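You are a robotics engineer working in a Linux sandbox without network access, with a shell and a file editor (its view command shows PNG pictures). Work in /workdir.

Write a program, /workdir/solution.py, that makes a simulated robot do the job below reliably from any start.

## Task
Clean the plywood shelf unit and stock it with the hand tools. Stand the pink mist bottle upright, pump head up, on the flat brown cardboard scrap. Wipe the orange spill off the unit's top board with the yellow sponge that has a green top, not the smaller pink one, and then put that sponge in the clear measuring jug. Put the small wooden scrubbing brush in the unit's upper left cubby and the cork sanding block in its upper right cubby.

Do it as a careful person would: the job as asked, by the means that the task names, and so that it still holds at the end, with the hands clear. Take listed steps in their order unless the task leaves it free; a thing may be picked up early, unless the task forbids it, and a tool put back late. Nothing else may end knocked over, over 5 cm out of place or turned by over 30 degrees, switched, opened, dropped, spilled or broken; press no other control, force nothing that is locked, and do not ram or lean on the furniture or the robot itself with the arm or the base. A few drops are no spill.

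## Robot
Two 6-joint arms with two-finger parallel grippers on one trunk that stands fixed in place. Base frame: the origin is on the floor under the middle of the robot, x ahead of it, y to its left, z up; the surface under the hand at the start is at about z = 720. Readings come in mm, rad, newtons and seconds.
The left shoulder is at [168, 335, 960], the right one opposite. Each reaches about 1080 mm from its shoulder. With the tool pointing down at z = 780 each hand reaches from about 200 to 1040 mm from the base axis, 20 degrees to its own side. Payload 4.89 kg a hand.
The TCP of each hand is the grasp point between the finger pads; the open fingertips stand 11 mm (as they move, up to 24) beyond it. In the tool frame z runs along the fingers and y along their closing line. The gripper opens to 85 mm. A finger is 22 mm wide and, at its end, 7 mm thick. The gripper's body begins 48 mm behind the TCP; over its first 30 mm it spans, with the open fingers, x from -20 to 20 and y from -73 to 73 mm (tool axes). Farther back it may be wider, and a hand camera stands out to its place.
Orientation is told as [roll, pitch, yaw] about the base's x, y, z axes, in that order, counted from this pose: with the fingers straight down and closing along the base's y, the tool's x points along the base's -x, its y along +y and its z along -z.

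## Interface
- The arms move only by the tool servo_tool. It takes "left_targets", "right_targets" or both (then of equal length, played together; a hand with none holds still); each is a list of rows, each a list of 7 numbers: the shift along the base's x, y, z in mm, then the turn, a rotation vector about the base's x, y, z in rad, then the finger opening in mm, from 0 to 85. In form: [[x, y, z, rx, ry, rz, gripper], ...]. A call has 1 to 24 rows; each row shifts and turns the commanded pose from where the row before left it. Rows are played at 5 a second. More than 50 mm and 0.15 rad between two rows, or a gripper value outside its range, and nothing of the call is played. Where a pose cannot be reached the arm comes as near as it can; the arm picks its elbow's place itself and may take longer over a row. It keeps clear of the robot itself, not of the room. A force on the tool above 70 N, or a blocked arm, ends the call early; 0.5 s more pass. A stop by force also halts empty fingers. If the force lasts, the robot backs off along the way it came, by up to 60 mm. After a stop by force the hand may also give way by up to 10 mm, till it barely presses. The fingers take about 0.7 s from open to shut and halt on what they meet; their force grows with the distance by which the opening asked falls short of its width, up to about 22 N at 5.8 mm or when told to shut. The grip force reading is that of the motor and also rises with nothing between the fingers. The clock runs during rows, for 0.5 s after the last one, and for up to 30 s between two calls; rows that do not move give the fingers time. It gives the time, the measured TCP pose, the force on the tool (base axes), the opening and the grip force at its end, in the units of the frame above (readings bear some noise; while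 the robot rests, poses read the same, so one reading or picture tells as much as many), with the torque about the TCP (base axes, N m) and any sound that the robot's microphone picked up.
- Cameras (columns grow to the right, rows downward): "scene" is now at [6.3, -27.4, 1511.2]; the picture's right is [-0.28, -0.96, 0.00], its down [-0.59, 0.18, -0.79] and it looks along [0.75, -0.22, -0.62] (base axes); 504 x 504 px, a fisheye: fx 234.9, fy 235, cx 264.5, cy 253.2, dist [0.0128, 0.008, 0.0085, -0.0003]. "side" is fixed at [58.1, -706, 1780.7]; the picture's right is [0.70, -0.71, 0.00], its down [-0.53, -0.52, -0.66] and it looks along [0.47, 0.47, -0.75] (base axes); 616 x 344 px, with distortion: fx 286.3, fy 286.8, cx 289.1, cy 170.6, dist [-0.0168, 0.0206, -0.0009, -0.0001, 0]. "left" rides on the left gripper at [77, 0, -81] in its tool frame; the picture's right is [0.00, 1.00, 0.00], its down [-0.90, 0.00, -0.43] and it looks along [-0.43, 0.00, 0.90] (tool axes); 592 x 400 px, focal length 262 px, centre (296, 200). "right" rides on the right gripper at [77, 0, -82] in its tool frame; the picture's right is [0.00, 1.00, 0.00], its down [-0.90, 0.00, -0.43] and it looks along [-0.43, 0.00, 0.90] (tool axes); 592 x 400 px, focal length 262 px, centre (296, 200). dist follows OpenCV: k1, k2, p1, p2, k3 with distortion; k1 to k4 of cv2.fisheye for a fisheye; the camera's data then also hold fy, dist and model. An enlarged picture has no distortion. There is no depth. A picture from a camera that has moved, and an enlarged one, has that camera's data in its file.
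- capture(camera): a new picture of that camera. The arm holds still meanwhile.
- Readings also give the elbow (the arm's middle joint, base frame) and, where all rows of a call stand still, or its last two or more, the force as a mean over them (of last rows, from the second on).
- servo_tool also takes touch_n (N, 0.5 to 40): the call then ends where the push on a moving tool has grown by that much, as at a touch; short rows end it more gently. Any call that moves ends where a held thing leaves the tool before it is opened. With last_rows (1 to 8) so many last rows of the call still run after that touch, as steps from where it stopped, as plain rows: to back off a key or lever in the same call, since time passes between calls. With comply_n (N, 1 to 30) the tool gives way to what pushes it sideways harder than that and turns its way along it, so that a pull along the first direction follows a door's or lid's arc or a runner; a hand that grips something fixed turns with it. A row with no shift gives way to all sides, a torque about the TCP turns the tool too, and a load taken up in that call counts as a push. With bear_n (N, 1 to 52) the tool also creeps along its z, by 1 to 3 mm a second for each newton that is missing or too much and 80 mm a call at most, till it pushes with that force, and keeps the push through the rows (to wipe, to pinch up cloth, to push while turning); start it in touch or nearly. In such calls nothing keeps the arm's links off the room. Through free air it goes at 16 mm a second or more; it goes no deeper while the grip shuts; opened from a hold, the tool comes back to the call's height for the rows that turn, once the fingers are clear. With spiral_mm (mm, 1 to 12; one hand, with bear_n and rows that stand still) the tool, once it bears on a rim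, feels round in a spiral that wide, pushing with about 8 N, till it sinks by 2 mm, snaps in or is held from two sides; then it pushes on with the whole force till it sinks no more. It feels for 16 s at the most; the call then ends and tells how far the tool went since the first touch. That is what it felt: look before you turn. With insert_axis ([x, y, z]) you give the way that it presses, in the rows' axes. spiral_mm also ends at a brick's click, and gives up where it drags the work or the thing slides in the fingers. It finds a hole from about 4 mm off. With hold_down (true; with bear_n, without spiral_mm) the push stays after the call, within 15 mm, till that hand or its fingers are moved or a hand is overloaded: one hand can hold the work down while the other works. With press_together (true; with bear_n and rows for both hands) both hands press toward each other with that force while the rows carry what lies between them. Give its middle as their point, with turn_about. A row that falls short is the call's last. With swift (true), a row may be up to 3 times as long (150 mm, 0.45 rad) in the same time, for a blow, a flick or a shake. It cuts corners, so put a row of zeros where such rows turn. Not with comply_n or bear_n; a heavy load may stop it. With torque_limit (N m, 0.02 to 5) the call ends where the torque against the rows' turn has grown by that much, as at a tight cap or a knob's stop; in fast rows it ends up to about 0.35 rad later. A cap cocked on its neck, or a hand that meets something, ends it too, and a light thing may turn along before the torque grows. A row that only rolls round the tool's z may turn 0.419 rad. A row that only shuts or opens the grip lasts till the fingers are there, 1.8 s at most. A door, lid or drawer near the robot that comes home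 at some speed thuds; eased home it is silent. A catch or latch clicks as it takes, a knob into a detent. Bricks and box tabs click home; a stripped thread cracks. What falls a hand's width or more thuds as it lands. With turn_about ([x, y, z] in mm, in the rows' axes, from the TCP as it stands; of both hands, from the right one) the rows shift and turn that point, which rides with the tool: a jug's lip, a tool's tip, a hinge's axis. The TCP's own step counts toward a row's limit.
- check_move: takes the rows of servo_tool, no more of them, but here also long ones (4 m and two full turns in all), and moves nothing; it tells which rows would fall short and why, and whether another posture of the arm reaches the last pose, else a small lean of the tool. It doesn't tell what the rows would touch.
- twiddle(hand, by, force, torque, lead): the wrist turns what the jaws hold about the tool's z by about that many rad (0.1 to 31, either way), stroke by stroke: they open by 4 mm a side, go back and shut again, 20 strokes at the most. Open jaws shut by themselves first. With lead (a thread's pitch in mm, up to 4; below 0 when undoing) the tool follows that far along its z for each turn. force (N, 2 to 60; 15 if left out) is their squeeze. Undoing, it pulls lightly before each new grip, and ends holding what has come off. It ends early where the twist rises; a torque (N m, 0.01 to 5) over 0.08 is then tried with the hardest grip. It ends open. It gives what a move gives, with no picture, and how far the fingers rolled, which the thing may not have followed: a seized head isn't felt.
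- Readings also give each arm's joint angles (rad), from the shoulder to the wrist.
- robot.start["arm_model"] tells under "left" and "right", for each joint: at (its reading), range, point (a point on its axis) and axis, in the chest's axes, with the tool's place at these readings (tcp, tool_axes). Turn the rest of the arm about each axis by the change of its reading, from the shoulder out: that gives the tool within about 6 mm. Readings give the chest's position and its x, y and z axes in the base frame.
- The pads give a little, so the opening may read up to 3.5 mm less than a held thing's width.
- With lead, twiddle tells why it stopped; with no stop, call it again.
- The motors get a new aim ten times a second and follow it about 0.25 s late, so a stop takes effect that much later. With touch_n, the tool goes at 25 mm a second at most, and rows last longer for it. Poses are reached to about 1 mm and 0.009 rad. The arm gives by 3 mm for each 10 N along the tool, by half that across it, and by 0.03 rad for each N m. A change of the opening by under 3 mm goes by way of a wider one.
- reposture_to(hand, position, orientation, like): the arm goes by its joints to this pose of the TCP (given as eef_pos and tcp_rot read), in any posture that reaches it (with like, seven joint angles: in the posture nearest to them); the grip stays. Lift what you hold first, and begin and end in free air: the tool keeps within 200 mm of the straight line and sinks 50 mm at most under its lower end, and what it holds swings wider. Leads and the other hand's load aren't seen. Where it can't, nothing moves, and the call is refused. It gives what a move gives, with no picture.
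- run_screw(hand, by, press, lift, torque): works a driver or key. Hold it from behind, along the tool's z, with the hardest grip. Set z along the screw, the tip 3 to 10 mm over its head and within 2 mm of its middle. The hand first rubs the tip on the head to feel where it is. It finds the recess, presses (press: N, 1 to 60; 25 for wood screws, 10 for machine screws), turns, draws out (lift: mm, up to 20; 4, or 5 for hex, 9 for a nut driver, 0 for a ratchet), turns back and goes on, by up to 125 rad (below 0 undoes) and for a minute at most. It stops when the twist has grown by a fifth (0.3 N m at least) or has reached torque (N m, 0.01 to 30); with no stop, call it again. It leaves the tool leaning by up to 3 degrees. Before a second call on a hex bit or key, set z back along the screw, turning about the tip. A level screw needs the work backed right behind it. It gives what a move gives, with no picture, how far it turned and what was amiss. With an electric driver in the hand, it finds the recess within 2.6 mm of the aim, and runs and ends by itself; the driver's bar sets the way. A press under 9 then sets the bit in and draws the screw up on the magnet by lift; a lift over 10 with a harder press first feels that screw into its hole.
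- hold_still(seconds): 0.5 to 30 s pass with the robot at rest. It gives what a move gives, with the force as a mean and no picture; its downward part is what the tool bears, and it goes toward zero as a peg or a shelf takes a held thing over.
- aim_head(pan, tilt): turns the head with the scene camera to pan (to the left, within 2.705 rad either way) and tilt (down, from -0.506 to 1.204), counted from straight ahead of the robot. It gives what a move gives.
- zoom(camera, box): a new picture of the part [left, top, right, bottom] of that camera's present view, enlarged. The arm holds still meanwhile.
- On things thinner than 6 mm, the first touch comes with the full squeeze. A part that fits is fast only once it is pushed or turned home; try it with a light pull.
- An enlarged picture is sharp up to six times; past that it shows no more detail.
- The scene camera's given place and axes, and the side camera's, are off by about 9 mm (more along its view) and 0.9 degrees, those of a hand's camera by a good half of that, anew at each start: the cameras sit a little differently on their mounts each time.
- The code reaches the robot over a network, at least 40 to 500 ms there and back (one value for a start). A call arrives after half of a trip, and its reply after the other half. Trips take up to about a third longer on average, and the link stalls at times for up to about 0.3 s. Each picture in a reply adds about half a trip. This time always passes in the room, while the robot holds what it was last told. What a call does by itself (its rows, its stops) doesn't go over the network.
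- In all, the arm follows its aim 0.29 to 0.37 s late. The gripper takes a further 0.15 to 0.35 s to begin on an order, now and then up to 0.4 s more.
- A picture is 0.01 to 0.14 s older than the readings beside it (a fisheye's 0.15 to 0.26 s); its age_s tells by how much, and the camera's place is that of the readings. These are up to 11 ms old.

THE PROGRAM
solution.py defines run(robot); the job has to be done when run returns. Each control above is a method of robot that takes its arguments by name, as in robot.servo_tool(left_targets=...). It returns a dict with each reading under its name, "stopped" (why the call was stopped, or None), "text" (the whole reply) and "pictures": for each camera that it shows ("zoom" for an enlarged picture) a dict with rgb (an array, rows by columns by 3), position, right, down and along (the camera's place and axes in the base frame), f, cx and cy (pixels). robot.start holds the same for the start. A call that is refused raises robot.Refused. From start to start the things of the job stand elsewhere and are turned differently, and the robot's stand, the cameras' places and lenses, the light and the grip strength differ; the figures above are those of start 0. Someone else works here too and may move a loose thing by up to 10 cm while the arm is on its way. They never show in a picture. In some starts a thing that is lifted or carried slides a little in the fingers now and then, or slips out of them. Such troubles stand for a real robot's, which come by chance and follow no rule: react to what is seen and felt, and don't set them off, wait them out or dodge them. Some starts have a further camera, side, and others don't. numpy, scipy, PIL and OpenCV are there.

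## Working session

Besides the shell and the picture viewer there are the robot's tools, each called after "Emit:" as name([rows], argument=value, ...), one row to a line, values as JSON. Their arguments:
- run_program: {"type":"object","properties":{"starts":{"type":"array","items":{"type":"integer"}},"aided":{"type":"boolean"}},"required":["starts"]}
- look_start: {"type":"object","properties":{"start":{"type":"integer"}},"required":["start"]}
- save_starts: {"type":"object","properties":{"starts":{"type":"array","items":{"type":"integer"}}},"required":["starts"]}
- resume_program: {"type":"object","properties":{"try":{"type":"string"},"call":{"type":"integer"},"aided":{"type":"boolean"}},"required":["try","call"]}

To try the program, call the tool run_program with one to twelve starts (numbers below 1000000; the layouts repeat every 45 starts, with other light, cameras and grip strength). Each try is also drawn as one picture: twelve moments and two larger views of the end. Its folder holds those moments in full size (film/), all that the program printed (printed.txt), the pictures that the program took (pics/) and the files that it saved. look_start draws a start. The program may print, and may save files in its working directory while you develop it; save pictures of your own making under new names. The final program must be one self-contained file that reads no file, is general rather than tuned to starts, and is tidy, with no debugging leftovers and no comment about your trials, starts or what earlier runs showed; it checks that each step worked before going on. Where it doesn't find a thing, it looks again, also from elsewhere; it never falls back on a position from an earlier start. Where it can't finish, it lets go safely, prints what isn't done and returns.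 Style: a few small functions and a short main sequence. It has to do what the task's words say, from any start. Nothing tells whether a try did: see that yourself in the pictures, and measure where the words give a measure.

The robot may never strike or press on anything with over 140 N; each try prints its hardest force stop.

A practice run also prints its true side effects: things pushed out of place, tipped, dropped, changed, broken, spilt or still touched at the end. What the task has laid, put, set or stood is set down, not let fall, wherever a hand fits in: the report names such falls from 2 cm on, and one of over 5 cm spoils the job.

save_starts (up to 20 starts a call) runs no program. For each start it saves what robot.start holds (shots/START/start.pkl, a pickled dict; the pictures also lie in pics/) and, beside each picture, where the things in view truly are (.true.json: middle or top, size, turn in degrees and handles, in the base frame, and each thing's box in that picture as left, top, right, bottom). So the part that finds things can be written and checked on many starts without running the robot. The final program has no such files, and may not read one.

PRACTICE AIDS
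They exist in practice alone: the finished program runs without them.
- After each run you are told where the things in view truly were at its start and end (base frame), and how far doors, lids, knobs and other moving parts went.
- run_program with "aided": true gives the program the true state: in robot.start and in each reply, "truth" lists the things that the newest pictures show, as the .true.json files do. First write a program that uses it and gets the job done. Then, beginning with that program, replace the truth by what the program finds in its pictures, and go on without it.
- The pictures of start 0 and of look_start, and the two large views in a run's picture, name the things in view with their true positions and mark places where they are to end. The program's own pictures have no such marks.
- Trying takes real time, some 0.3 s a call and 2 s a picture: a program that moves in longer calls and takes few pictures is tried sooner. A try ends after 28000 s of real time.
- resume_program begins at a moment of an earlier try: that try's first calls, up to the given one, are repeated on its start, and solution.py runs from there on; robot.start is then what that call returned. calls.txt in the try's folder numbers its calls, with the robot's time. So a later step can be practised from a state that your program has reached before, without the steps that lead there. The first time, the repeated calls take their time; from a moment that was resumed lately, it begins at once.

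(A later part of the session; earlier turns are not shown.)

View /tmp/m.png

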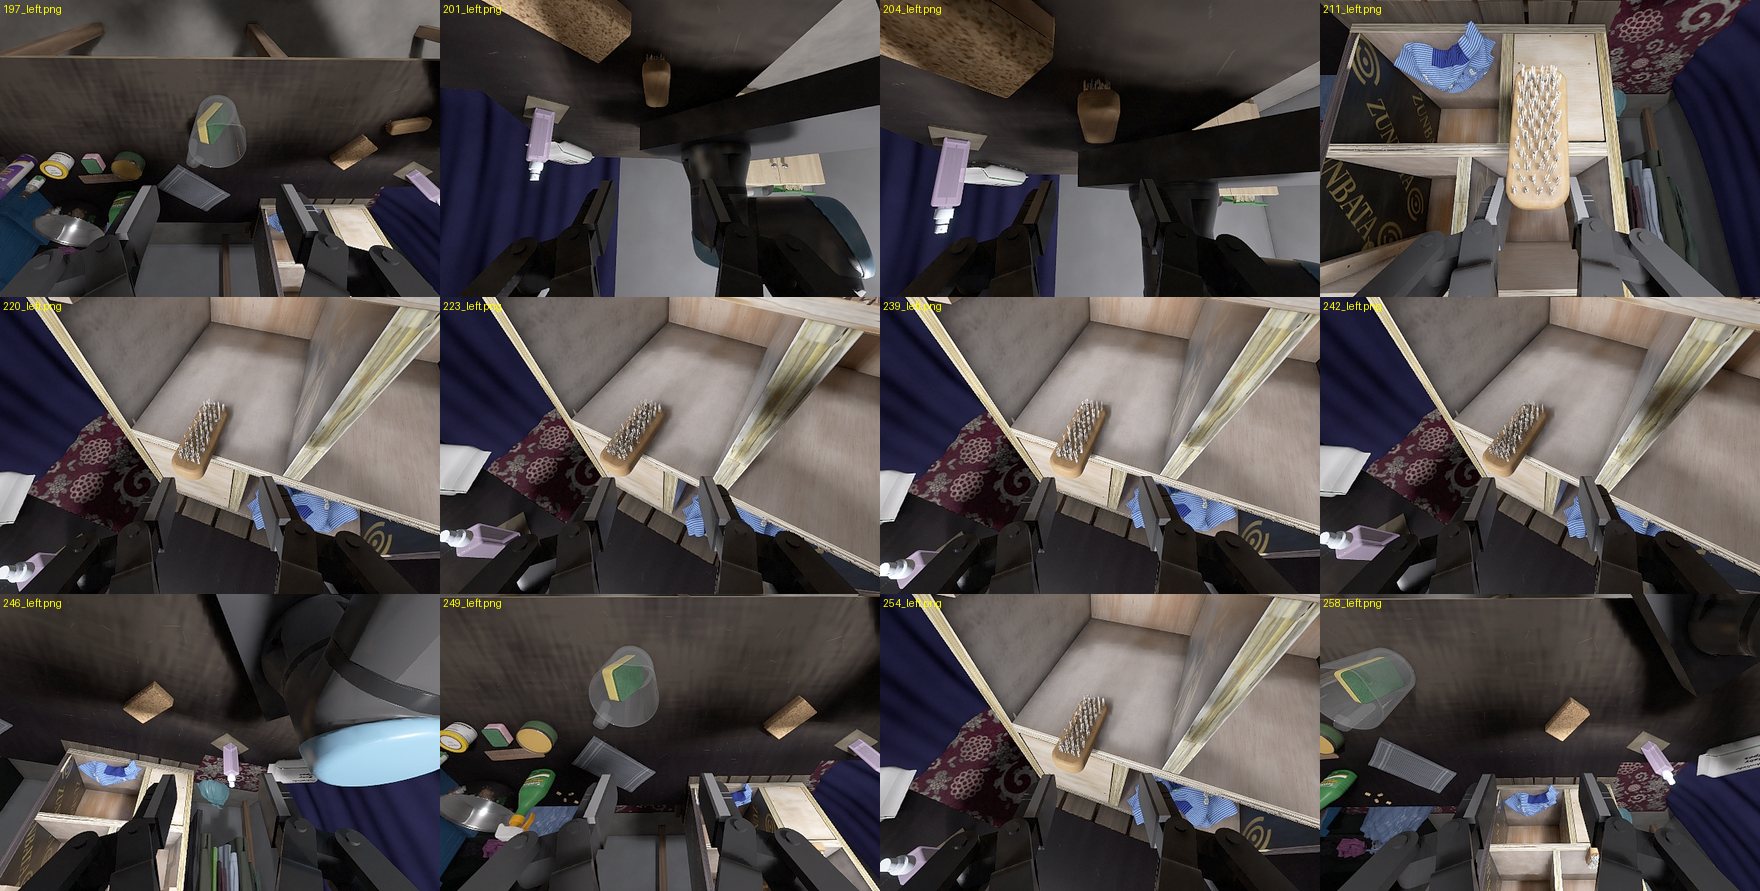

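```bash
cd /workdir; sed -n 864,1012p solution.py; sed -n 1160,1536p solution.py
```

```text
LOOKOUTS = [(-330, 200, TABLE), (-330, -330, TABLE), (60, 100, SHELF), (-330, -50, TABLE), (70, 0, BOARD),
            (60, -100, SHELF), (-420, 420, TABLE), (-420, -500, TABLE), (-150, 100, TABLE), (-150, -300, TABLE)]


def spots_in_sight(cell, name, view):
    """Places where a thing can rest and the view shows it well: on the table, and in or on the unit."""
    eye = cell.unit.local(view.pose.at)
    table = grid(np.arange(-550, -50, 10), np.arange(-550 if name in LOOKALIKES else -640, 560, 10), [TABLE])
    table = table[(table[:, 0] < -130) | (table[:, 1] < OUTER)]
    shelves = grid(np.arange(0, 250, 10), np.arange(-170, 171, 10), [BOARD if name == "sponge" else SHELF])
    front = eye + (shelves - eye) * eye[0] / (eye[0] - shelves[:, :1] - 1e-6)
    shelves = shelves[(np.abs(front[:, 1]) < INNER) & ((front[:, 2] < CEILING) | (name == "sponge"))]
    spots = np.vstack([table, shelves] if name in GRIPS else [table])
    far = np.linalg.norm(spots - eye, axis=1)
    return cell.unit.place(spots[(far < 720) & (eye[2] - spots[:, 2] > 0.35 * far)])


def sought(cell, name, view, expected=None):
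    """A thing's best score and pose in a view: as expected, else moved a little; or anywhere if it has no known place.

    Only a thing that has been lost may lie otherwise than flat.
    """
    spots, scored = spots_in_sight(cell, name, view), [(0, None)]
    attitudes = ATTITUDES.get(name, [FLAT]) if name in cell.last_places else [FLAT]
    if expected:
        image = tinted(view, name)
        pose = fit_outline(view, image, SHAPES[name], expected, (12, 6, 3), trust=0.5)
        scored.append((agreement(view, image, name, pose)[0] + 0.2, pose))
        spots, attitudes = spots[np.linalg.norm(spots - expected.at, axis=1) < 150], [expected.axes]
    view = view.without([pose.place(SHAPES[other]) for other, pose in cell.things.items()
                         if name in LOOKALIKES and other in (LOOKALIKES | {"sponge"}) - {name}])
    image = tinted(view, name)
    for attitude in attitudes if scored[-1][0] < 1 else []:
        for at, heading in product(likely_places(view, name, attitude, spots), np.arange(4) * np.pi / 4):
            pose = fit_outline(view, image, SHAPES[name], Pose(at, turn(Z * heading) @ attitude), (25, 16, 10, 6, 3))
            scored.append((np.prod(agreement(view, image, name, pose)) - 0.08 * (attitude is not attitudes[0]), pose))
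    return max(scored, key=lambda entry: entry[0])


def pointed(view, name, pose):
    """The pose turned so that the jug's handle, or a lying bottle's white head, is where the view shows it."""
    image, per_mm = np.nan_to_num(tinted(view, "jug")), view.picture["f"] / np.linalg.norm(pose.at - view.pose.at)
    if name == "jug":
        image = np.clip(blurred(image, 2.2 * per_mm) - blurred(image, 7.7 * per_mm), -0.1, 0.2)
        part, count = [(72, 0, 48), (82, 0, 48), (92, 0, 42), (95, 0, 25), (95, 0, 5), (95, 0, -15)], 72
    else:
        part, count = grid([-58, -65, -72], [-5, 0, 5], [0]), 2 if name == "bottle" and not stands(pose) else 1
    poses = [Pose(pose.at, turn(Z * 2 * np.pi * k / count) @ pose.axes) for k in range(count)]
    return max(poses, key=lambda pose: sample(image, view.project(pose.place(part))).mean())


def locate(cell, name, view, expected=None):
    """A thing's pose as a view shows it, or None. One that was sought in vain may lie askew, and need fit less well."""
    score, pose = sought(cell, name, view, expected)
    if score < (0.68 if name == "jug" else 0.76) - 0.1 * (name in cell.elusive):
        return None
    if name == "brush":
        return rolled(view, pose)
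    if name == "block" and name in cell.fallen:
        return cork_side_told(view, pose)
    return pose if expected and apart(expected, pose) < 15 else pointed(view, name, pose)


def shift_of(name, before, now):
    if name == "jug":
        return np.linalg.norm(now.at - before.at)
    return min(apart(before, face) for face in faces(name, now))


def observe(cell, view, but=None):
    """Note the things that a view shows for the first time, or elsewhere than they were; the clearest one first."""
    names = [name for name in SIZES if name != but and not cell.holds(name)]
    for name in sorted(names, key=lambda name: -sought(cell, name, view, cell.things.get(name))[0]):
        known = cell.things.get(name)
        found = locate(cell, name, view, known)
        if found and (known is None or shift_of(name, known, found) > 15):
            cell.things[name] = found


def look_again(cell, name, view):
    """Note a thing's pose from a view of where it's thought to be, and tell how far it's from there."""
    expected = cell.things[name]
    cell.lose(name, expected)
    found = locate(cell, name, view, expected)
    observe(cell, view, but=name)
    if found is None:
        return np.inf
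    cell.things[name] = found
    return shift_of(name, expected, found)


def views_of(cell, target, slant=0.0):
    """Views of a place in the unit's frame from a hand's camera, each from another side."""
    at, (distances, leans, camera_over) = cell.unit.place(target), OUTLOOKS[target[2]]
    for side, arm in product((0, 0.5, -0.5), [cell.holder()] if cell.holder() else cell.arms_for(at)):
        headings = either_way(cell.unit.heading + slant + side, 0.35, 4)
        for pose in islice(cell.vantages(arm, at, distances, headings, leans, camera_over), 1):
            cell.travel(arm, pose)
            yield cell.look(arm.name)


def search(cell, *names):
    """Look from place after place till these things are found, first where they were last; then once more aslant."""
    lost = [cell.last_places[name] for name in names if name in cell.last_places and name not in cell.things]
    views = (view for slant, target in product((0, -0.7), lost + LOOKOUTS)
             for view in islice(views_of(cell, target, slant), 1 + (target in lost)))
    while missing := [name for name in names if name not in cell.things]:
        view = next(views, None)
        if view is None:
            cell.elusive.update(missing)
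            raise Missing(f"the {' and the '.join(missing)} wasn't found")
        observe(cell, view)


def views_showing(cell, name):
    """Fresh views of a thing, each from another side; its pose is noted from them."""
    known = cell.things[name]
    for view in islice(views_of(cell, (*cell.unit.local(known.at)[:2], level_under(name, known))), 3):
        cell.things.setdefault(name, known)
        if look_again(cell, name, view) < np.inf:
            yield view


def inspect(cell, name):
    """A thing's pose from a fresh look at it."""
    next(views_showing(cell, name), None)
    search(cell, name)
    return cell.things[name]


def spill_in(cell, view, low, high):
    """The orange points of the top board between two corners (unit frame); None if the view doesn't show that part."""
    points = grid(np.arange(12, 270, 3), np.arange(-177, 178, 3), [BOARD])
    tones = sample(view.tones, view.project(cell.unit.place(points)), np.nan)
    inside = np.all((points[:, :2] >= low) & (points[:, :2] <= high), axis=1)
    if np.isfinite(tones[inside]).mean() < 0.9:
        return None
    _, redder, yellower = np.nan_to_num(tones - usual(tones, axis=0)).T
    orange = blurred(np.minimum(yellower, 1.6 * redder).reshape(-1, 119), 1.2).ravel()
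    return points[inside & (orange > 0.13), :2]


def green_in_jug(cell, view):
    """Whether the view shows the sponge's green or yellow low in the jug, through its mouth or its wall."""
    across = np.arange(-32, 33, 4)
    inside, around = (sample(view.tones, view.project(cell.things["jug"].place(points)), np.nan)
                      for points in (grid(across, across, np.arange(-64, 21, 6)), slab(220, 220, 110, [-72])))
    _, redder, yellower = (inside - usual(around, axis=0)).T
    return np.mean(yellower - redder > 0.2) > 0.15
# ---------------------------------------------------------------- picking up and setting down

def must(stopped, doing):
    if stopped:
        raise Trouble(f"{doing}: {stopped}")


def check_hold(arm):
    if not arm.feels_something():
        raise Trouble(f"the {arm.held[0]} has left the fingers")


def withdraw(arm, *onward, **options):
    """Go back along the hand's trail to free air, and maybe one pose on; after a stop, the trail's rest remains."""
    trail, arm.trail = arm.trail, []
    stopped = trail and arm.line(*trail[::-1], *onward, **options)
    arm.trail = trail[:len(trail) + 1 - len(arm.trail)] if stopped else []
    must(stopped, "withdrawing the hand")


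def sighted(cell, name, arm, grip, face, tolerance):
    """The thing's face as the hand now sees it; None unless it's close to the given one, with room to grasp it."""
    if look_again(cell, name, cell.look(arm.name)) > tolerance:
        return None
    face = min(faces(name, cell.things[name]), key=lambda other: apart(face, other))
    return face if room_to_grasp(cell, name, arm, grip, face) > 2 else None


def reach(cell, name, arm, grip, face):
    """Bring the open fingers around a thing, looking at it on the way in; False if it lies otherwise than planned.

    Where the look from close by fails but the thing is then seen in the same place as before, it goes on without.
    """
    cell.travel(arm, way_in(name, face, grip)[0])
    arm.set_grip(wide_for(name, grip))
    for wary in (True, False):
        face = sighted(cell, name, arm, grip, face, 25 if wary else 6)
        if face is None:
            return False
        must(arm.line(way_in(name, face, grip)[1], touch_n=10), f"reaching for the {name}")
        closer = sighted(cell, name, arm, grip, face, 12) if wary else face
        if closer:
            must(arm.line(closer.then(grip), touch_n=10), f"reaching for the {name}")
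            return True
        withdraw(arm)
        cell.things[name] = face


def grasp(cell, name, arm, grip, face):
    if not reach(cell, name, arm, grip, face):
        return False
    del cell.things[name]
    arm.set_grip(round(SOFT.get(name, 0) * width_in(name, grip)))
    if not arm.feels_something() or name not in SOFT and abs(arm.opening - width_in(name, grip)) > 7:
        arm.set_grip(wide_for(name, grip))
        raise Trouble(f"the fingers didn't close on the {name} as planned")
    arm.held = name, grip
    return True


def lift(cell, arm):
    """Raise what was just grasped and take it out to free air; the bottle goes level out of its cubby and down."""
    inside, outside, down = (arm.pose.moved(cell.unit.axes @ shift)
                             for shift in ([-50, 0, 18], [-155, 0, 18], [-185, 0, -105]))
    low = (cell.holds("bottle") and arm.pose.at[2] > SHELF
           and cell.room_along(arm, [inside, outside, down], arm.balls(), cell.obstacles()) > 5)
    arm.trail = ([outside, inside] if low else arm.trail) + [arm.pose.moved(Z * 10)]
    withdraw(arm, *[down] * bool(low), step=20)
    check_hold(arm)


def carry(cell, arm, ways, target=None):
    """Take the held thing to the start of one of the ways to its place, and see that the way and its target still hold.

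    A target that doesn't show from there is sought from elsewhere.
    """
    name, grip = arm.held
    for _ in range(4):
        unchecked = target in cell.things
        search(cell, *filter(None, [target]))
        way = way_for(cell, name, arm, grip, ways(cell, arm))
        if way is None:
            raise Trouble(f"there is no clear way for the {name}")
        cell.travel(arm, way[0].then(grip))
        check_hold(arm)
        view = cell.look(arm.name)
        observe(cell, view, but=target)
        if not (unchecked and look_again(cell, target, view) > 4) and way_for(cell, name, arm, grip, [way]):
            return [pose.then(grip) for pose in way]
    raise Trouble(f"the place for the {name} wasn't seen to stay as it is")


def touch_down(arm, force, by=35):
    """Lower the tool slowly till it pushes on something; tells whether it does."""
    return bool(arm.play(between(arm.pose, arm.pose.moved(-Z * by), 1.5), touch_n=force))


def let_go(cell, arm):
    (name, grip), arm.held = arm.held, None
    pose = arm.pose.then(grip.inverse())
    height = level_under(name, pose) + height_of(name, pose.axes) / 2
    cell.things[name] = Pose(np.array([*pose.at[:2], height]), pose.axes)
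    if np.abs(pose.axes[2]).max() < 0.9:
        cell.lose(name, pose)
    arm.set_grip(wide_for(name, grip))


def set_down(cell, arm, way, leeway=10):
    """Lower the held thing along a way and let go. One that has slid in the fingers lands early, within `leeway`."""
    name, stopped = arm.held[0], arm.line(*way[1:], touch_n=10)
    check_hold(arm)
    if np.linalg.norm((way[-1].at - arm.pose.at)[:2]) > leeway:
        raise Trouble(f"the {name} didn't reach its place ({stopped})")
    arm.trail.append(arm.pose)
    if not (touch_down(arm, 4) or stopped or name in SOFT):
        raise Trouble(f"the {name} met nothing to rest on")
    let_go(cell, arm)
    withdraw(arm)


def lay_aside(cell, arm, holds):
    set_down(cell, arm, carry(cell, arm, lambda *_: ways_aside(cell, *arm.held, holds)), leeway=80)


def slide(cell, name, holds, goal):
    """Grasp a thing, if one of the holds has room to, and slide it to another pose on its level."""
    plan = grasp_for(cell, name, cell.things[name], holds, 3, enough=5)
    if plan and grasp(cell, name, *plan):
        arm, grip, face = plan
        end = min(faces(name, goal), key=partial(apart, face)).then(grip)
        trail = [end.then(arm.pose.inverse()).then(pose) for pose in arm.trail]
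        must(arm.line(end, step=5), f"sliding the {name}")
        let_go(cell, arm)
        arm.trail = trail
        withdraw(arm)
        inspect(cell, name)


def holds_for(cell, name, ways, next_ways):
    """The holds (arm, grip) that can take a thing along one of the ways; first those that can go on with the next."""
    holds = [(arm, grip) for grip in GRIPS[name] for arm in cell.arms_for(ways(cell, cell.arms[0])[0][-1].at)
             if way_for(cell, name, arm, grip, ways(cell, arm))]
    if not holds:
        raise Trouble(f"no arm can bring the {name} to its place")
    return sorted(holds, key=lambda hold: bool(next_ways) and not way_for(cell, name, *hold, next_ways(cell, hold[0])))


def grasp_to_move(cell, name, holds):
    """Any grasp with which a thing can be taken to a bare spot, where there is room for one of the holds."""
    pose, both = cell.things[name], [False, True]
    if lies_flat(name, pose) or stands(pose):
        rolls, grips = [FLAT], grips_on(name, [0], [0, 0.3, 0.6], both) + GRIPS[name]
    else:
        rolls, grips = ROLLS[1:], grips_on(name, [24, 32], [0.87, 1.05, 0.6, 0.35], both, ROLLS[1:])
    grips += grips_on(name, [0, 18, 32], [0, 0.25, 0.55, 0.87], both, rolls, clear=9)
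    return grasp_for(cell, name, pose, (
        (arm, grip) for grip in grips for arm in (holds[0][0], cell.other(holds[0][0]))
        if grasp_for(cell, name, pose, [(arm, grip)], 3)
        and way_for(cell, name, arm, grip, islice(ways_aside(cell, name, grip, holds), 100))), 3)


def drag_clear(cell, name):
    """Draw a thing that no hand can get around toward the open table, under the fingertips."""
    pose = inspect(cell, name)
    plan = level_under(name, pose) == TABLE and way_to_drag(cell, name)
    if not plan:
        raise Trouble(f"no hand has room to take the {name}")
    arm, (above, start, end, away) = plan
    cell.travel(arm, above)
    arm.set_grip(15)
    must(arm.line(start, touch_n=10), f"reaching for the {name}")
    if touch_down(arm, 4, by=22):
        pressed = arm.pose.moved(-Z * 3)
        arm.line(pressed, pressed.moved(end.at - start.at), step=6)
        arm.trail = [away]
    cell.lose(name, arm.pose)
    withdraw(arm)


def fetch(cell, name, ways, next_ways=None):
    """Get a thing into a hand that can take it along one of the ways, and return that arm.

    Where no such hand has room to grasp it, it's taken some other way and laid down elsewhere first.
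    """
    for _ in range(10):
        holds, holder = holds_for(cell, name, ways, next_ways), cell.holder()
        if any(arm is holder and grip is holder.held[1] for arm, grip in holds):
            return holder
        if holder:
            lay_aside(cell, holder, holds)
            continue
        search(cell, name)
        plan = grasp_for(cell, name, cell.things[name], holds, 8) or grasp_to_move(cell, name, holds)
        if plan is None:
            drag_clear(cell, name)
        elif grasp(cell, name, *plan):
            lift(cell, plan[0])
    raise Trouble(f"the {name} couldn't be picked up")


def recover(cell):
    """Bring the hands back to free air, and lay down what they still hold."""
    for arm in cell.arms:
        arm.play([arm.pose] * 3)
        if arm.held and not arm.feels_something():
            (name, grip), arm.held = arm.held, None
            cell.lose(name, arm.pose)
            cell.before_fall, cell.fallen = cell.things | cell.before_fall, cell.fallen | {name}
            arm.set_grip(wide_for(name, grip))
        withdraw(arm, touch_n=15)
        if arm.held:
            lay_aside(cell, arm, [(arm, GRIPS[arm.held[0]][0])])


# ---------------------------------------------------------------- the job

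def is_placed(cell, name, fits):
    """Whether a thing's pose fits, as it's known and as a fresh look shows it."""
    if cell.holds(name):
        return False
    search(cell, name)
    return fits(cell.things[name]) and fits(inspect(cell, name))


def draw_from_wall(cell):
    """The hand is too wide for a firm grip on a bottle beside a cubby's wall: draw it aside by its shoulder."""
    grips = grips_on("bottle", [61, 64], [1.2, 1.3, 1.05])
    for _ in range(0 if cell.holds("bottle") else 4):
        search(cell, "bottle")
        pose = cell.things["bottle"]
        y = cell.unit.local(pose.at)[1]
        aside = np.mean(CUBBIES["left" if y > 0 else "right"]) - y
        if level_under("bottle", pose) != SHELF or abs(aside) < 20:
            return
        goal = pose.moved(cell.unit.axes @ [-8, 0.85 * aside, 0])
        slide(cell, "bottle", product(cell.arms_for(pose.at), grips), goal)


def put_cardboard_back(cell):
    """If something that fell from the fingers has knocked the cardboard away, slide it back."""
    home = cell.before_fall.pop("cardboard", None)
    grips = grips_on("cardboard", [0, 25], [0], [False, True], clear=-2.5)
    for _ in range(3 if home and not cell.holder() else 0):
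        search(cell, "cardboard")
        if shift_of("cardboard", home, cell.things["cardboard"]) < 18:
            return
        slide(cell, "cardboard", product(cell.arms_for(home.at), grips), home)


def stand_bottle(cell):
    put_cardboard_back(cell)
    search(cell, "cardboard")
    draw_from_wall(cell)
    arm = fetch(cell, "bottle", ways_onto_cardboard)
    set_down(cell, arm, carry(cell, arm, ways_onto_cardboard, "cardboard"))


def bottle_stands(cell):
    def on_cardboard(pose):
        return stands(pose) and np.all(np.abs(cell.things["cardboard"].local(pose.at)[:2]) < (36, 16))

    search(cell, "cardboard")
    return is_placed(cell, "bottle", on_cardboard)


def wipe_spill(cell):
    search(cell, "jug")
    arm = fetch(cell, "sponge", ways_over_spill, ways_into_jug)
    way = carry(cell, arm, ways_over_spill)
    must(arm.line(way[1]), "bringing the sponge to the board")
    if not touch_down(arm, 7):
        raise Trouble("the sponge didn't meet the board")
    check_hold(arm)
    strokes = [pose.moved(Z * (arm.pose.at[2] - pose.at[2])) for pose in way[1:]]
    stopped = arm.line(*strokes, *strokes[::-1], step=12)
    arm.trail = [way[0], arm.pose.moved(Z * 25)]
    must(stopped, "wiping")
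    withdraw(arm)


def board_is_clean(cell):
    """The first look finds the spill; later ones see what's left of it."""
    first = cell.spill is None
    if not first and not len(cell.spill):
        return True
    low, high = ((0, -INNER), (DEPTH, INNER)) if first else (cell.spill.min(0) - 15, cell.spill.max(0) + 15)
    for view in views_of(cell, (70, 0, BOARD) if first else (*cell.spill.mean(0), BOARD)):
        spill = spill_in(cell, view, low, high)
        if spill is not None and (len(spill) > 20 or not first):
            cell.spill = spill if len(spill) > 3 else spill[:0]
            return not len(cell.spill)
    raise Trouble("the spill wasn't seen")


def put_sponge_in_jug(cell):
    """The hand doesn't fit into the jug: the sponge hangs into it from the fingertips, and is let go there."""
    search(cell, "jug")
    arm = fetch(cell, "sponge", ways_into_jug)
    way = carry(cell, arm, ways_into_jug, "jug")
    must(arm.line(way[1], touch_n=10), "bringing the sponge to the jug")
    must(arm.line(way[2], step=4, touch_n=3), "lowering the sponge into the jug")
    arm.held, cell.things["sponge"] = None, Pose(cell.things["jug"].at - Z * 25, ON_END)
    arm.set_grip(74)
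    withdraw(arm)


def sponge_is_in_jug(cell):
    search(cell, "jug")
    sponge = cell.things.get("sponge")
    if cell.holder() or sponge and not cell.in_jug(sponge):
        return False
    if any(green_in_jug(cell, view) for view in views_showing(cell, "jug")):
        cell.things["sponge"] = Pose(cell.things["jug"].at - Z * 25, ON_END)
        return True
    if sponge:
        cell.lose("sponge", sponge)
    return False


def stow(cell, name, side):
    def ways(cell, _):
        return ways_into_cubby(cell, name, side)

    arm = fetch(cell, name, ways)
    set_down(cell, arm, carry(cell, arm, ways))


def is_stowed(cell, name, side):
    def inside(pose):
        corners, (right, left) = cell.unit.local(pose.place(SHAPES[name])), CUBBIES[side]
        within = (corners > (-3, right - 8, SHELF - 8)) & (corners < (DEPTH, left + 8, CEILING))
        return lies_flat(name, pose) and within.all()

    return is_placed(cell, name, inside)


def achieve(cell, act, is_done):
    """Act till the result is seen, and tell whether it was. Gives up after a dozen tries or two vain searches."""
    vain_searches = 0
    for attempts_left in range(12, -1, -1):
        try:
            if is_done(cell):
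                return True
            if attempts_left:
                act(cell)
        except (Trouble, cell.robot.Refused) as trouble:
            print("Trouble:", trouble)
            with suppress(Trouble, cell.robot.Refused):
                recover(cell)
            vain_searches += isinstance(trouble, Missing)
            if vain_searches == 2:
                break
    return False


STEPS = {"the mist bottle stands on the cardboard": (stand_bottle, bottle_stands),
         "the spill is wiped off": (wipe_spill, board_is_clean),
         "the sponge is in the jug": (put_sponge_in_jug, sponge_is_in_jug),
         "the brush is in the left cubby": [partial(step, name="brush", side="left") for step in (stow, is_stowed)],
         "the block is in the right cubby": [partial(step, name="block", side="right") for step in (stow, is_stowed)]}


def run(robot):
    cell, undone = Cell(robot), list(STEPS)
    try:
        find_unit(cell)
        for arm in cell.arms:
            measure_unit(cell, arm)
        with suppress(Trouble):
            search(cell, *SIZES)
        for _ in range(2):  # the second round sees that all still holds
            undone = [goal for goal, step in STEPS.items() if not achieve(cell, *step)]
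        for arm in cell.arms:
            cell.travel(arm, REST)
    except (Trouble, robot.Refused) as trouble:
        print("Trouble:", trouble)
    print("Not done: " + "; ".join(undone) if undone else "The job is done.")
```

```bash
cd /workdir; sed -n 56,160p solution.py; sed -n 272,470p solution.py; sed -n 1014,1136p solution.py
```

```text
class Pose(namedtuple("Pose", "at axes")):
    """A frame: its origin, and its axes as columns."""

    @classmethod
    def flat(cls, x, y, z, heading):
        return cls(np.array([x, y, z], float), turn(Z * heading))

    @property
    def heading(self):
        return bearing(self.axes[:, 0])

    def place(self, points):
        return np.asarray(points, float) @ self.axes.T + self.at

    def local(self, points):
        return (np.asarray(points, float) - self.at) @ self.axes

    def moved(self, shift):
        return Pose(self.at + shift, self.axes)

    def then(self, other):
        return Pose(self.place(other.at), self.axes @ other.axes)

    def inverse(self):
        return Pose(-self.at @ self.axes, self.axes.T)


# ---------------------------------------------------------------- pictures

# A pixel's tones: how pale it is, how much more red than green, and how much more green than blue.
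# They are taken on a logarithmic scale, stretched toward white, where cameras wash colours out.
TONES = np.float32([[1 / 3, 1, 0], [1 / 3, -1, 1], [1 / 3, 0, -1]])


class View:
    """A picture with its camera. `mount` is the camera's shift and turn from where it is said to be."""

    def __init__(self, picture, mount):
        self.picture, self.mount = picture, mount
        self.rgb = picture["rgb"].astype(np.float32)
        self.grey = self.rgb.mean(2)
        smooth = blurred(self.rgb, 0.8)
        self.tones = np.log((smooth + 12) / (340 - smooth)) @ TONES
        axes = np.column_stack([picture[k] for k in ("right", "down", "along")])
        self.given = Pose(np.array(picture["position"], float), axes)

    @property
    def pose(self):
        return self.given.then(Pose(self.mount[:3], turn(self.mount[3:])))

    def project(self, points):
        x, y, z = np.moveaxis(self.pose.local(points), -1, 0)
        lens = self.picture
        if lens.get("model") == "fisheye":
            off = np.hypot(x, y) + 1e-9
            angle = np.arctan2(off, z)
            scale = angle * np.polyval([*lens["dist"][::-1], 1], angle ** 2) / off
        else:
            scale = 1 / np.maximum(z, 1e-3)
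        return np.stack([lens["cx"] - 0.5 + lens["f"] * x * scale,
                         lens["cy"] - 0.5 + lens.get("fy", lens["f"]) * y * scale], -1)

    def hide(self, balls):
        """Blank the tones of the pixels that these balls cover."""
        depths = self.pose.local(balls[:, :3])[:, 2]
        for pixel, depth, radius in zip(self.project(balls[:, :3]), depths, balls[:, 3]):
            if depth > 30:
                size = int(self.picture["f"] * (radius + 4) / depth)
                cv2.circle(self.tones, (int(pixel[0]), int(pixel[1])), size, (np.nan,) * 3, -1)

    def without(self, shapes):
        """A copy in which the tones are blanked within the outline of each set of points."""
        view = copy(self)
        view.tones = self.tones.copy()
        for points in shapes:
            if self.pose.local(points)[:, 2].min() > 30:
                cv2.fillConvexPoly(view.tones, cv2.convexHull(self.project(points).astype(np.int32)), (np.nan,) * 3)
        return view


def sample(image, pixels, outside=0.0):
    """The image's values at an array of pixels of any shape."""
    flat = np.clip(pixels, -9, 9999).reshape(-1, 2).astype(np.float32)
    padded = np.pad(flat, ((0, 1024 - len(flat) % 1024), (0, 0))).reshape(-1, 1024, 2)
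    values = cv2.remap(image, padded, None, cv2.INTER_LINEAR, borderValue=(outside,) * 4)
    return values.reshape(-1, *image.shape[2:])[:len(flat)].reshape(pixels.shape[:-1] + image.shape[2:])


def usual(tones, axis):
    """The median of the tones that aren't blanked."""
    return np.ma.median(np.ma.masked_invalid(tones), axis=axis).filled(0)


def blurred(image, sigma):
    return cv2.GaussianBlur(image, (0, 0), sigma)


# ---------------------------------------------------------------- the shelf unit
# Its frame lies under the middle of its front: x into the unit, y to the left, z as in the base frame.

INNER, OUTER, DEPTH, DIVIDER = 194.0, 212.0, 285.0, (-13.5, 4.5)
SHELF, CEILING, BOARD, CROWN = 949.0, 1110.0, 1117.0, 1182.0
CUBBIES = {"left": (DIVIDER[1], INNER), "right": (-INNER, DIVIDER[0])}
         "cardboard": (110, 70, 4), "jug": (120, 120, 145)}
SOFT = {"sponge": 0.34, "cardboard": 0.88}  # to what share of their width the fingers squeeze things that give
PARTS = {name: [((0, 0, 0), size)] for name, size in SIZES.items()}
PARTS["bottle"] += [((-71, 0, 0), (41, 24, 24))]
PARTS["jug"] = [((14, 0, 0), (173, 30, 145)), ((0, 0, 0), (120, 85, 145)), ((0, 0, 0), (85, 120, 145))]
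FLAT, ON_SIDE, ON_BACK, _ = ROLLS = [turn(X * k * np.pi / 2) for k in range(4)]
ON_END, LEANING = turn(Y * np.pi / 2), turn(Y * 0.92)
ATTITUDES = {"bottle": (FLAT, ON_END), "brush": (FLAT, ON_SIDE, ON_BACK),
             "sponge": (FLAT, ON_END, ON_SIDE), "block": (FLAT, ON_SIDE, ON_END)}
HALF_TURNS = [FLAT] + [turn(axis * np.pi) for axis in (Z, X, Y)]
SYMMETRIES = {"bottle": ROLLS, "sponge": HALF_TURNS,
              "brush": HALF_TURNS[:2], "block": HALF_TURNS[:2], "cardboard": HALF_TURNS[:2]}


def slab(length, width, corner, heights):
    """Points around a rectangle with round corners, at each of the heights."""
    angles = (np.arange(24) + 0.5) * np.pi / 12
    ways = np.column_stack([np.cos(angles), np.sin(angles)])
    rim = np.sign(ways) * [length / 2 - corner, width / 2 - corner] + ways * corner
    return np.vstack([np.column_stack([rim, np.full(24, z)]) for z in heights])


# The shape of what shows in a thing's colour; of the brush that's its wooden back.
SHAPES = {"bottle": slab(35, 35, 4, [-49.5, 49.5]) @ ON_END.T, "block": slab(110, 62, 3, [-14.5, 14.5]),
          "brush": slab(94, 35, 11, [-2, 16]), "sponge": slab(94, 65, 7, [-15.5, 15.5]),
          "cardboard": slab(110, 70, 0.5, [-2, 2]),
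          "jug": np.vstack([slab(120, 120, 60, [72.5]), slab(96, 96, 48, [-70])])}
BRISTLES = slab(78, 25, 4, [-16, -2])
# How the tones of each stuff differ from those of what lies around it.
STUFFS = {"nothing": (0, 0, 0), "pink": (0.3, 0.1, -0.27), "tan": (1.2, 0.2, 0.36), "green": (0.9, -0.59, 0.28),
          "yellow": (1.3, -0.02, 0.85), "brown": (0.6, -0.01, 0.15), "haze": (0.75, -0.11, -0.09),
          "sunlit tan": (2.3, 0.05, 0.22), "pink label": (2.0, 0.07, -0.13)}
MADE_OF = {"bottle": ["pink", "pink label"], "block": ["tan", "sunlit tan"], "brush": ["tan", "sunlit tan"],
           "sponge": ["green", "yellow"], "cardboard": ["brown"], "jug": ["haze"]}
LOOKALIKES = {"block", "brush", "cardboard"}


def stands(pose):
    return abs(pose.axes[2, 0]) > 0.7


def height_of(name, axes):
    return np.abs(axes[2]) @ SIZES[name]


def level_under(name, pose):
    """The height of what a thing at this pose rests on."""
    return min((TABLE, SHELF, BOARD), key=lambda z: abs(pose.at[2] - height_of(name, pose.axes) / 2 - z))


def faces(name, pose):
    """The poses in which a thing looks the same."""
    return [Pose(pose.at, pose.axes @ axes) for axes in SYMMETRIES[name]]


def lies_flat(name, pose):
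    return any(face.axes[2, 2] > 0.9 for face in faces(name, pose))


def apart(a, b):
    """How far the ends of a thing are from each other in two poses."""
    return np.linalg.norm(a.at - b.at) + 45 * np.linalg.norm(turn_vector(b.axes @ a.axes.T))


# ---------------------------------------------------------------- finding things in a picture

def tinted(view, name):
    """The picture as one weighted sum of its tones, which is about 1 higher on the thing than around it."""
    spread = np.array([0.35, 0.07, 0.07])
    return view.tones @ np.float32(np.linalg.pinv([STUFFS[stuff] / spread for stuff in MADE_OF[name]]).sum(1) / spread)


def resembles(name, steps):
    """Whether steps in tone are more like those of the thing's stuff than like any other."""
    misfits = np.linalg.norm((steps[..., None, :] - np.array(list(STUFFS.values()))) / [0.7, 0.06, 0.075], axis=-1)
    return np.isin(list(STUFFS), MADE_OF[name] + ["sunlit tan"] * (name in LOOKALIKES))[misfits.argmin(-1)]


def outline(view, shape, pose):
    """Points of a shape spread evenly along its outline in a view, their pixels, and the outward normals there."""
    pixels = view.project(pose.place(shape))
    ring = cv2.convexHull(pixels.astype(np.float32), returnPoints=False)[:, 0]
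    ring = np.append(ring, ring[0])
    sides = np.diff(pixels[ring], axis=0)
    run = np.append(0, np.cumsum(np.linalg.norm(sides, axis=1)))
    marks = (np.arange(60) + 0.5) / 60 * run[-1]
    points = np.column_stack([np.interp(marks, run, column) for column in shape[ring].T])
    normals = sides[np.searchsorted(run, marks) - 1][:, ::-1] * [1, -1]
    return points, view.project(pose.place(points)), normals / (np.linalg.norm(normals, axis=1, keepdims=True) + 1e-9)


def steps_across(image, pixels, normals):
    return sample(image, pixels - 2.2 * normals, np.nan) - sample(image, pixels + 2.2 * normals, np.nan)


def fit_outline(view, image, shape, pose, reaches, trust=0.0):
    """Shift and turn a shape on its level till its outline lies on the image's edges; `trust` holds it back."""
    def shifted(values):
        return Pose(pose.at + [values[0], values[1], 0], turn(Z * values[2] / 45) @ pose.axes)

    per_mm, slides = view.picture["f"] / np.linalg.norm(pose.at - view.pose.at), np.linspace(-1, 1, 33)
    moved = np.zeros(3)
    for reach in reaches:
        points, pixels, normals = outline(view, shape, pose)
        shifts = slides * max(reach * per_mm, 2.5)
        rays = pixels[:, None] + shifts[:, None] * normals[:, None]
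        steps = np.nan_to_num(steps_across(image, rays, normals[:, None]))
        peaks = (steps >= np.roll(steps, 1, 1)) & (steps >= np.roll(steps, -1, 1)) & (np.abs(slides) < 1)
        merits = peaks * (np.minimum(steps, 0.7) - 0.15 * np.abs(slides))
        misses, merit = shifts[merits.argmax(1)], np.maximum(merits.max(1), 0)
        slopes = np.column_stack([np.sum((view.project(shifted(unit).place(points)) - pixels) * normals, 1)
                                  for unit in np.eye(3)])
        values = np.zeros(3)
        for slack in (1, 0.5, 0.25, 0.25):
            weighted = slopes.T * merit / (1 + ((misses - slopes @ values) / (slack * shifts[-1])) ** 2)
            values = np.linalg.solve(weighted @ slopes + (0.05 * per_mm ** 2 + trust) * np.eye(3),
                                     weighted @ misses - trust * moved)
        pose, moved = shifted(values), moved + values
    return pose


def agreement(view, image, name, pose):
    """How well a thing's outline shows in a view, and how well its stuff does, each from 0 to 1."""
    _, pixels, normals = outline(view, SHAPES[name], pose)
    steps, around = steps_across(image, pixels, normals), sample(view.tones, pixels + 4 * normals, np.nan)
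    seen = np.isfinite(steps + around[:, 0])
    if seen.mean() < 0.4 or view.pose.local(pose.at)[2] < 60:
        return 0.0, 0.0
    middle = pixels.mean(0)
    inside = sample(view.tones, middle + np.multiply.outer([0.3, 0.55, 0.8], pixels[seen] - middle), np.nan)
    filled = resembles(name, inside - np.median(around[seen], axis=0)).mean()
    enough = 0.35 if name == "brush" and not lies_flat(name, pose) else 0.6  # bristles hide some of the wood
    return np.clip(steps[seen] / 0.5, 0, 1).mean() * min(1, seen.mean() + 0.1), min(1, filled / enough)


def covered(view, points):
    """The mask of the pixels within the points' outline."""
    corners = cv2.convexHull(np.round(view.project(points) * 8).astype(np.int32))
    return cv2.fillConvexPoly(np.zeros(view.grey.shape, np.uint8), corners, 1, shift=3) > 0


def rolled(view, pose):
    """The brush's pose, rolled so that its wooden back and its white bristles are where the view shows them."""
    near = covered(view, pose.place(slab(130, 80, 40, [-17, 17]))) & np.isfinite(view.tones[..., 0])
    pale, redder, yellower = (view.tones[near] - np.median(view.tones[near], axis=0)).T
    wood = np.clip((redder + yellower) / np.percentile(redder + yellower, 96) * 3.3 - 1.1, 0, 1)
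    white = np.clip(pale / 0.5, 0, 1) * (1 - wood)

    def merit(pose):
        back, bristles = (covered(view, pose.place(shape))[near] for shape in (SHAPES["brush"], BRISTLES))
        back &= ~(bristles & (pose.local(view.pose.at)[2] < 0))
        bristles &= ~back
        wooden = wood[back].sum() / np.maximum(wood, back).sum()
        bristly = white[bristles].sum() / (bristles.sum() + 0.2 * back.sum() + 1)
        return wooden + 0.8 * max(bristly - 0.25, 0) + 0.12 * lies_flat("brush", pose)

    image = tinted(view, "brush")
    other = max((fit_outline(view, image, SHAPES["brush"], Pose(pose.at, pose.axes @ roll), (20, 12, 6, 3))
                 for roll in ROLLS[1:]), key=merit)
    return other if merit(other) > merit(pose) + 0.04 else pose


def cork_side_told(view, pose):
    """The block's pose, turned over if the view shows it so: its top is speckled cork, its underside smooth paper."""
    eye = pose.local(view.pose.at)
    face = grid(np.linspace(-44, 44, 60), np.linspace(-21, 21, 29), [15 * np.sign(eye[2])])
    pale = sample(view.tones, view.project(pose.place(face)), np.nan)[:, 0].reshape(60, -1)
    if np.isnan(pale).any() or not np.linalg.norm(eye) < min(560, abs(eye[2]) / 0.65):
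        return pose
    speckled = np.median(np.abs(blurred(pale, 0.9) - blurred(pale, 2.5))[3:-3, 3:-3]) > 0.009
    return pose if speckled == (eye[2] > 0) else Pose(pose.at, pose.axes @ ON_BACK)


def likely_places(view, name, attitude, spots):
    """Of the spots, those over which the view shows a patch of about the thing's size and stuff."""
    places = spots + Z * height_of(name, attitude) / 2
    places = places[np.isfinite(sample(view.tones, view.project(places), np.nan)[:, 0])]
    if not len(places):
        return
    ring = np.array([level(angle) for angle in np.arange(12) * np.pi / 6])
    spans = np.sort(np.abs(attitude[:2]) @ SIZES[name])
    inner, outer = (sample(view.tones, view.project(places[:, None] + ring * radius), np.nan)
                    for radius in (0.3 * spans[0], 0.6 * spans[1] + 15))
    around = usual(outer, axis=1)[:, None]
    contrast = resembles(name, inner - around).mean(1) - 0.5 * resembles(name, outer - around).mean(1)
    for _ in range(8):
        if contrast.max() > 0.4:
            near = np.linalg.norm(places - places[contrast.argmax()], axis=1) < 45
            yield places[near & (contrast > 0.8 * contrast.max())].mean(0)
            contrast[near] = 0


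# ---------------------------------------------------------------- the arms

UPPER_ARM, FOREARM, WRIST_ASIDE, WRIST_AHEAD, TOOL = 425.0, 392.0, 134.0, 100.0, 242.0
FINGERS_DOWN = np.diag([-1.0, 1.0, -1.0])
CAMERA, GAZE = np.array([77.0, 0.0, -81.0]), np.array([-0.26, 0.0, 0.966])
GAZES_PAST = [np.array([-0.1, y, 0.83]) for y in (0.55, -0.55)]  # the camera's lines of sight beside a held thing
REST = np.array([-0.1, -0.22, 0.8, 0.58, np.pi / 2, 0.0])

# ---------------------------------------------------------------- planning grips and ways
# A grip is the tool's pose in the thing's frame. A way is a list of the thing's poses, from free air to its place.

def backed(pose, by):
    return pose.moved(-by * pose.axes[:, 2])


def grips_on(name, offsets, leans, camera_over=(False,), rolls=(FLAT,), clear=3.5):
    """Grips across a lying thing, `offset` short of its middle, with the fingertips `clear` of what it lies on."""
    grips = []
    for offset, lean, over, roll in ranked(offsets, leans, camera_over, rolls):
        _, width, height = np.abs(roll) @ SIZES[name]
        balls, axes = hand_balls(round(width * SOFT.get(name, 1))), tool_axes(0, lean, over)
        below = (balls[:, 3] - balls[:, :3] @ axes[2])[balls[:, 2] > 0].max()
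        grips.append(Pose(roll.T @ [-offset, 0, max(0, below + clear - height / 2)], roll.T @ axes))
    return grips


GRIPS = {"bottle": grips_on("bottle", [21], [1.05, 0.87], [False, True]), "brush": grips_on("brush", [24], [0.87]),
         "sponge": grips_on("sponge", [22], [0.85, 0.95, 1.1], [True]), "block": grips_on("block", [26], [0.85])}


def way_in(name, pose, grip):
    """The tool's poses from free air to its grip on a thing."""
    grasp = pose.then(grip)
    balls = placed(backed(grasp, 150), laden(name, grip))
    rise = max(40, CRUISE + 20 - (balls[:, 2] - balls[:, 3]).min())
    return [backed(grasp, 150).moved(Z * rise), backed(grasp, 65).moved(Z * 40), grasp]


def best(options, room, enough, least):
    """The first option with enough room, else the roomiest that has the least room needed, else None."""
    choice = None
    for option in options:
        gap = room(option)
        if gap >= enough:
            return option
        if gap > least:
            choice, least = option, gap
    return choice


def room_to_grasp(cell, name, arm, grip, face):
    return cell.room_along(arm, way_in(name, face, grip), hand_balls(wide_for(name, grip)), cell.obstacles(but=[name]))


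def grasp_for(cell, name, pose, holds, least, enough=9):
    """Of the holds (arm, grip), one with room to take the thing at this pose, as (arm, grip, the thing's face)."""
    options = ((*hold, face) for hold in holds for face in faces(name, pose))
    return best(options, lambda option: room_to_grasp(cell, name, *option), enough, least)


def way_for(cell, name, arm, grip, ways):
    """Of the ways, one with room for the arm to carry the thing along it."""
    def room(way):
        boxes = cell.obstacles(but=[name, "jug"] if cell.in_jug(way[-1]) else [name])
        return cell.room_along(arm, [pose.then(grip) for pose in way], laden(name, grip), boxes)

    return best(ways, room, 8, 3)


def headings_from(arm, at):
    return either_way(bearing(at - arm.base), 0.52, 6)


def way_down(name, at, attitude, heading, stages):
    """A way that sets a thing down on a spot; each stage tells how far it's ahead of the spot, and over it."""
    rest = at + Z * height_of(name, attitude) / 2
    return [Pose(rest + ahead * level(heading) + up * Z, turn(Z * heading) @ attitude) for ahead, up in stages]


def ways_onto_cardboard(cell, arm):
    """They begin to one side, from where the hand can see the cardboard."""
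    at = cell.things["cardboard"].at + Z * SIZES["cardboard"][2] / 2
    return [way_down("bottle", at, ON_END, heading + np.pi, ((90, 100), (0, 60), (0, 20)))
            for heading in headings_from(arm, at)]


def ways_into_cubby(cell, name, side):
    rest = np.array([SIZES[name][0] / 2 + 16, np.mean(CUBBIES[side]), SHELF + SIZES[name][2] / 2])
    return [[cell.unit.then(Pose.flat(*(rest + Y * aside - back * level(yaw) + Z * up), yaw))
             for back, up in ((190, 40), (90, 20 + high), (30, 5 + high), (0, high))]
            for high in (18, 12, 7) for yaw, aside in ranked(either_way(0, 0.17, 3), either_way(0, 8, 1))]


def ways_over_spill(cell, arm):
    """Strokes across the spill, there and back in lanes that overlap."""
    low, high = cell.spill.min(0), cell.spill.max(0)
    lanes = np.linspace(low[0] + 5, high[0] - 15, int((high[0] - low[0]) / 30) + 1)
    ends = np.clip([low[1] - 45, high[1] + 45], 85 - INNER, INNER - 85)[::arm.side]
    points = [(lane, end, BOARD + 30) for lane in lanes for end in (*ends, ends[0])]
    points.insert(0, np.add(points[0], (-60, 0, 70)))
    return [[cell.unit.then(Pose.flat(*(point + 20 * level(yaw) - X * short), yaw)) for point in points]
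            for short in (0, 10, 20) for yaw in either_way(0, 0.22, 4)]


def ways_into_jug(cell, arm):
    """Ways that hang the sponge into the jug's mouth by one end, from where the hand can see the jug."""
    mouth = cell.things["jug"].at + Z * SIZES["jug"][2] / 2
    return [[Pose(mouth + shift, turn(Z * heading) @ turn(Y * 1.2))
             for shift in (Z * 150 + 150 * level(heading + side), Z * 70, Z * -39)]
            for heading in np.add(headings_from(arm, mouth), np.pi) for side in (1.33 * arm.side, -1.33 * arm.side)]


def ways_aside(cell, name, grip, holds):
    """Ways that set a thing on a bare spot before the unit, where one of the holds has room to take it.

    A thing that lay rolled over is leant on its far end if the grip allows it, so that it topples flat when let go.
    """
    roll = min(ROLLS, key=lambda roll: roll[2] @ grip.axes[:, 2])
    topples = roll is not FLAT and grip.axes[0, 2] > 0.3
    spots = grid([-330, -260, -400, -190, -460], either_way(0, 70, 4), [TABLE])
    spots = cell.unit.place(spots[np.argsort(np.hypot(spots[:, 0] + 300, spots[:, 1]))])
    for spot in spots[gaps(np.column_stack([spots, np.full(len(spots), 65)]), cell.obstacles(but=[name])) > 15]:
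        headings = headings_from(holds[0][0], spot)[:5 if roll is FLAT else None]
        for attitude, heading in product([FLAT] + [ON_END] * (name == "bottle"), headings):
            if grasp_for(cell, name, way_down(name, spot, attitude, heading, [(0, 0)])[0], holds[:3], least=9):
                if topples:
                    way = way_down(name, spot, LEANING, heading, ((-70, 175), (-70, 30), (0, 20)))
                else:
                    way = way_down(name, spot, attitude @ roll, heading, ((0, 175), (0, 60), (0, 20)))
                yield from zip(*[faces(name, pose) for pose in way])
```

```bash
cd /workdir; cat t_spill.py; cat fake.py | head -40; cat exp_res.py | head -40; cat runs/044_start37/pics/211_left.json; ls runs/044_start37; ls -d runs/0[2-4]* | wc -l; nproc
```

```text
"""t_spill.py PATTERN: top board before and after the wiping, straightened, from the program's own pictures"""
import sys, glob, json, mont
from PIL import Image
from main import *
def pic(f):
    d=json.load(open(f[:-3]+'json')); d['rgb']=np.array(Image.open(f).convert('RGB')); return View(d,np.zeros(6))
ims=[]
for d in sorted(glob.glob('runs/'+sys.argv[1])):
    p=match_unit(pic(sorted(glob.glob(d+'/pics/*_scene.png'))[-1]))[0]; unit=Pose.flat(p[0],p[1],0,p[2]); vs=[]
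    for f in sorted(glob.glob(d+'/pics/*_left.png')+glob.glob(d+'/pics/*_right.png'))[2:]:
        v=pic(f); q=v.pose.local(unit.place([70,0,BOARD]))
        px=v.project(unit.place([70,0,BOARD]))
        if v.pose.at[2]>BOARD+100 and 200<np.linalg.norm(q)<400 and q[2]>0 and 20<px[0]<572 and 60<px[1]<340: vs.append((f,v))
    pts=grid(np.arange(290,-10,-1.6),np.arange(220,-220,-1.6),[BOARD]).reshape(188,-1,3)
    for f,v in (vs[0],vs[-1]):
        a=sample(v.rgb,v.project(unit.place(pts))).astype(np.uint8).copy()
        cv2.putText(a,d.split('start')[1]+' #'+f.split('/')[-1][:3],(3,16),0,0.55,(0,0,255),2); ims.append(a)
mont.mont(ims,cols=6,w=275)
"""kinematic stand-in for the robot, for checking plans offline.  fake.py [tip] starts..."""
from t_feas import *
import main, traceback, sys
class Fake:
    class Refused(Exception): pass
    def check_move(s,**k): return {'text':''}
def setup(n):
    c=true_cell(n); c.spill=np.array([[46,-26],[100,30.]]); log=[]
    c.look=lambda cam:None
    def lose(name,pose): c.things[name]=Pose.flat(*(pose.at[:2]-30*level(pose.heading)[:2]),TABLE+SIZES[name][2]/2,pose.heading); log.append('toppled')
    c.lose=lose
    for a in c.arms:
        a.robot=Fake(); a.joints=REST.copy(); a.pose=a.frames(REST)[0]
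        def play(poses,a=a,**o):
            if o.get('touch_n') in (4,7):
                poses=poses[:13]
            for p in poses:
                j=a.solve(p)
                if j is not None: a.joints=j
            a.pose=poses[-1]; a.opening=a.gw if a.grip<30 else a.grip
            return 'touch' if o.get('touch_n') in (4,7) else None
        a.play=play; a.gw=30
    main.look_again=lambda *a:0; main.locate=None; main.inspect=lambda *a:0; main.observe=lambda *a,**k:0
    main.Arm.feels_something=lambda a:True
    g0=main.__dict__.setdefault('_g0',main.grasp)
    def g(cell,name,arm,grip,face): arm.gw=width_in(name,grip); w=face.then(grip); log.append('%s:%s%.0f%s'%(name[:3],arm.name[0],np.degrees(np.arccos(-w.axes[2,2])),'o' if w.axes[2,0]>0 else '')); return g0(cell,name,arm,grip,face)
    s0=main.__dict__.setdefault('_s0',main.set_down)
    def sd(cell,arm,way,**k):
        if way[-1].at[2]>940: log.append('up%.0f'%(way[-1].then(arm.held[1].inverse()).at[2]-SHELF-SIZES[arm.held[0]][2]/2))
        return s0(cell,arm,way,**k)
    main.set_down=sd
    main.grasp=g
    return c,log
def tried(c,log,f):
    try: f(c)
    except (Trouble,StopIteration) as e:
        log.append('!!'+str(e))
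        for a in c.arms: a.held=None; a.joints=REST.copy(); a.pose=a.frames(REST)[0]; a.trail=[]
JOBS={'bottle':main.stand_bottle,'wipe':main.wipe_spill,'sponge':main.put_sponge_in_jug,'brush':lambda c:main.stow(c,'brush','left'),'block':lambda c:main.stow(c,'block','right')}
def offline(n):
"""resume with the state that a recorded run had at one of its pictures"""
import sys,pickle; sys.path.insert(0,'/workdir')
import main
from main import *
RUN,IDX,GOAL='029_start91',59,4
def run(robot):
    r=pickle.load(open(f'/workdir/runs/{RUN}/rec.pkl','rb')); x=r['rec'][IDX]
    cell=Cell(robot); cell.unit=Pose(*r['unit']); cell.mounts.update(r['mounts'])
    cell.things={k:Pose(*p) for k,p in x['things'].items()}
    if x['held']:
        arm=cell.arms[x['cam']=='right']; name=x['held'][0]
        arm.held=name,min(GRIPS[name],key=lambda g:apart(g,Pose(*x['held'][1]))); arm.grip=0
    print(achieve(cell,*list(STEPS.values())[GOAL]))
    for arm in cell.arms: cell.travel(arm,REST)
{"position": [393.0, 509.5, 1008.9], "right": [-0.7151, 0.699, -0.002], "down": [0.1755, 0.1823, 0.9675], "along": [0.6766, 0.6915, -0.2531], "f": 261.6, "cx": 296.0, "cy": 200.0, "age_s": 0.034}calls.txt
film
film.png
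pics
printed.txt
solution.py
113
2
```

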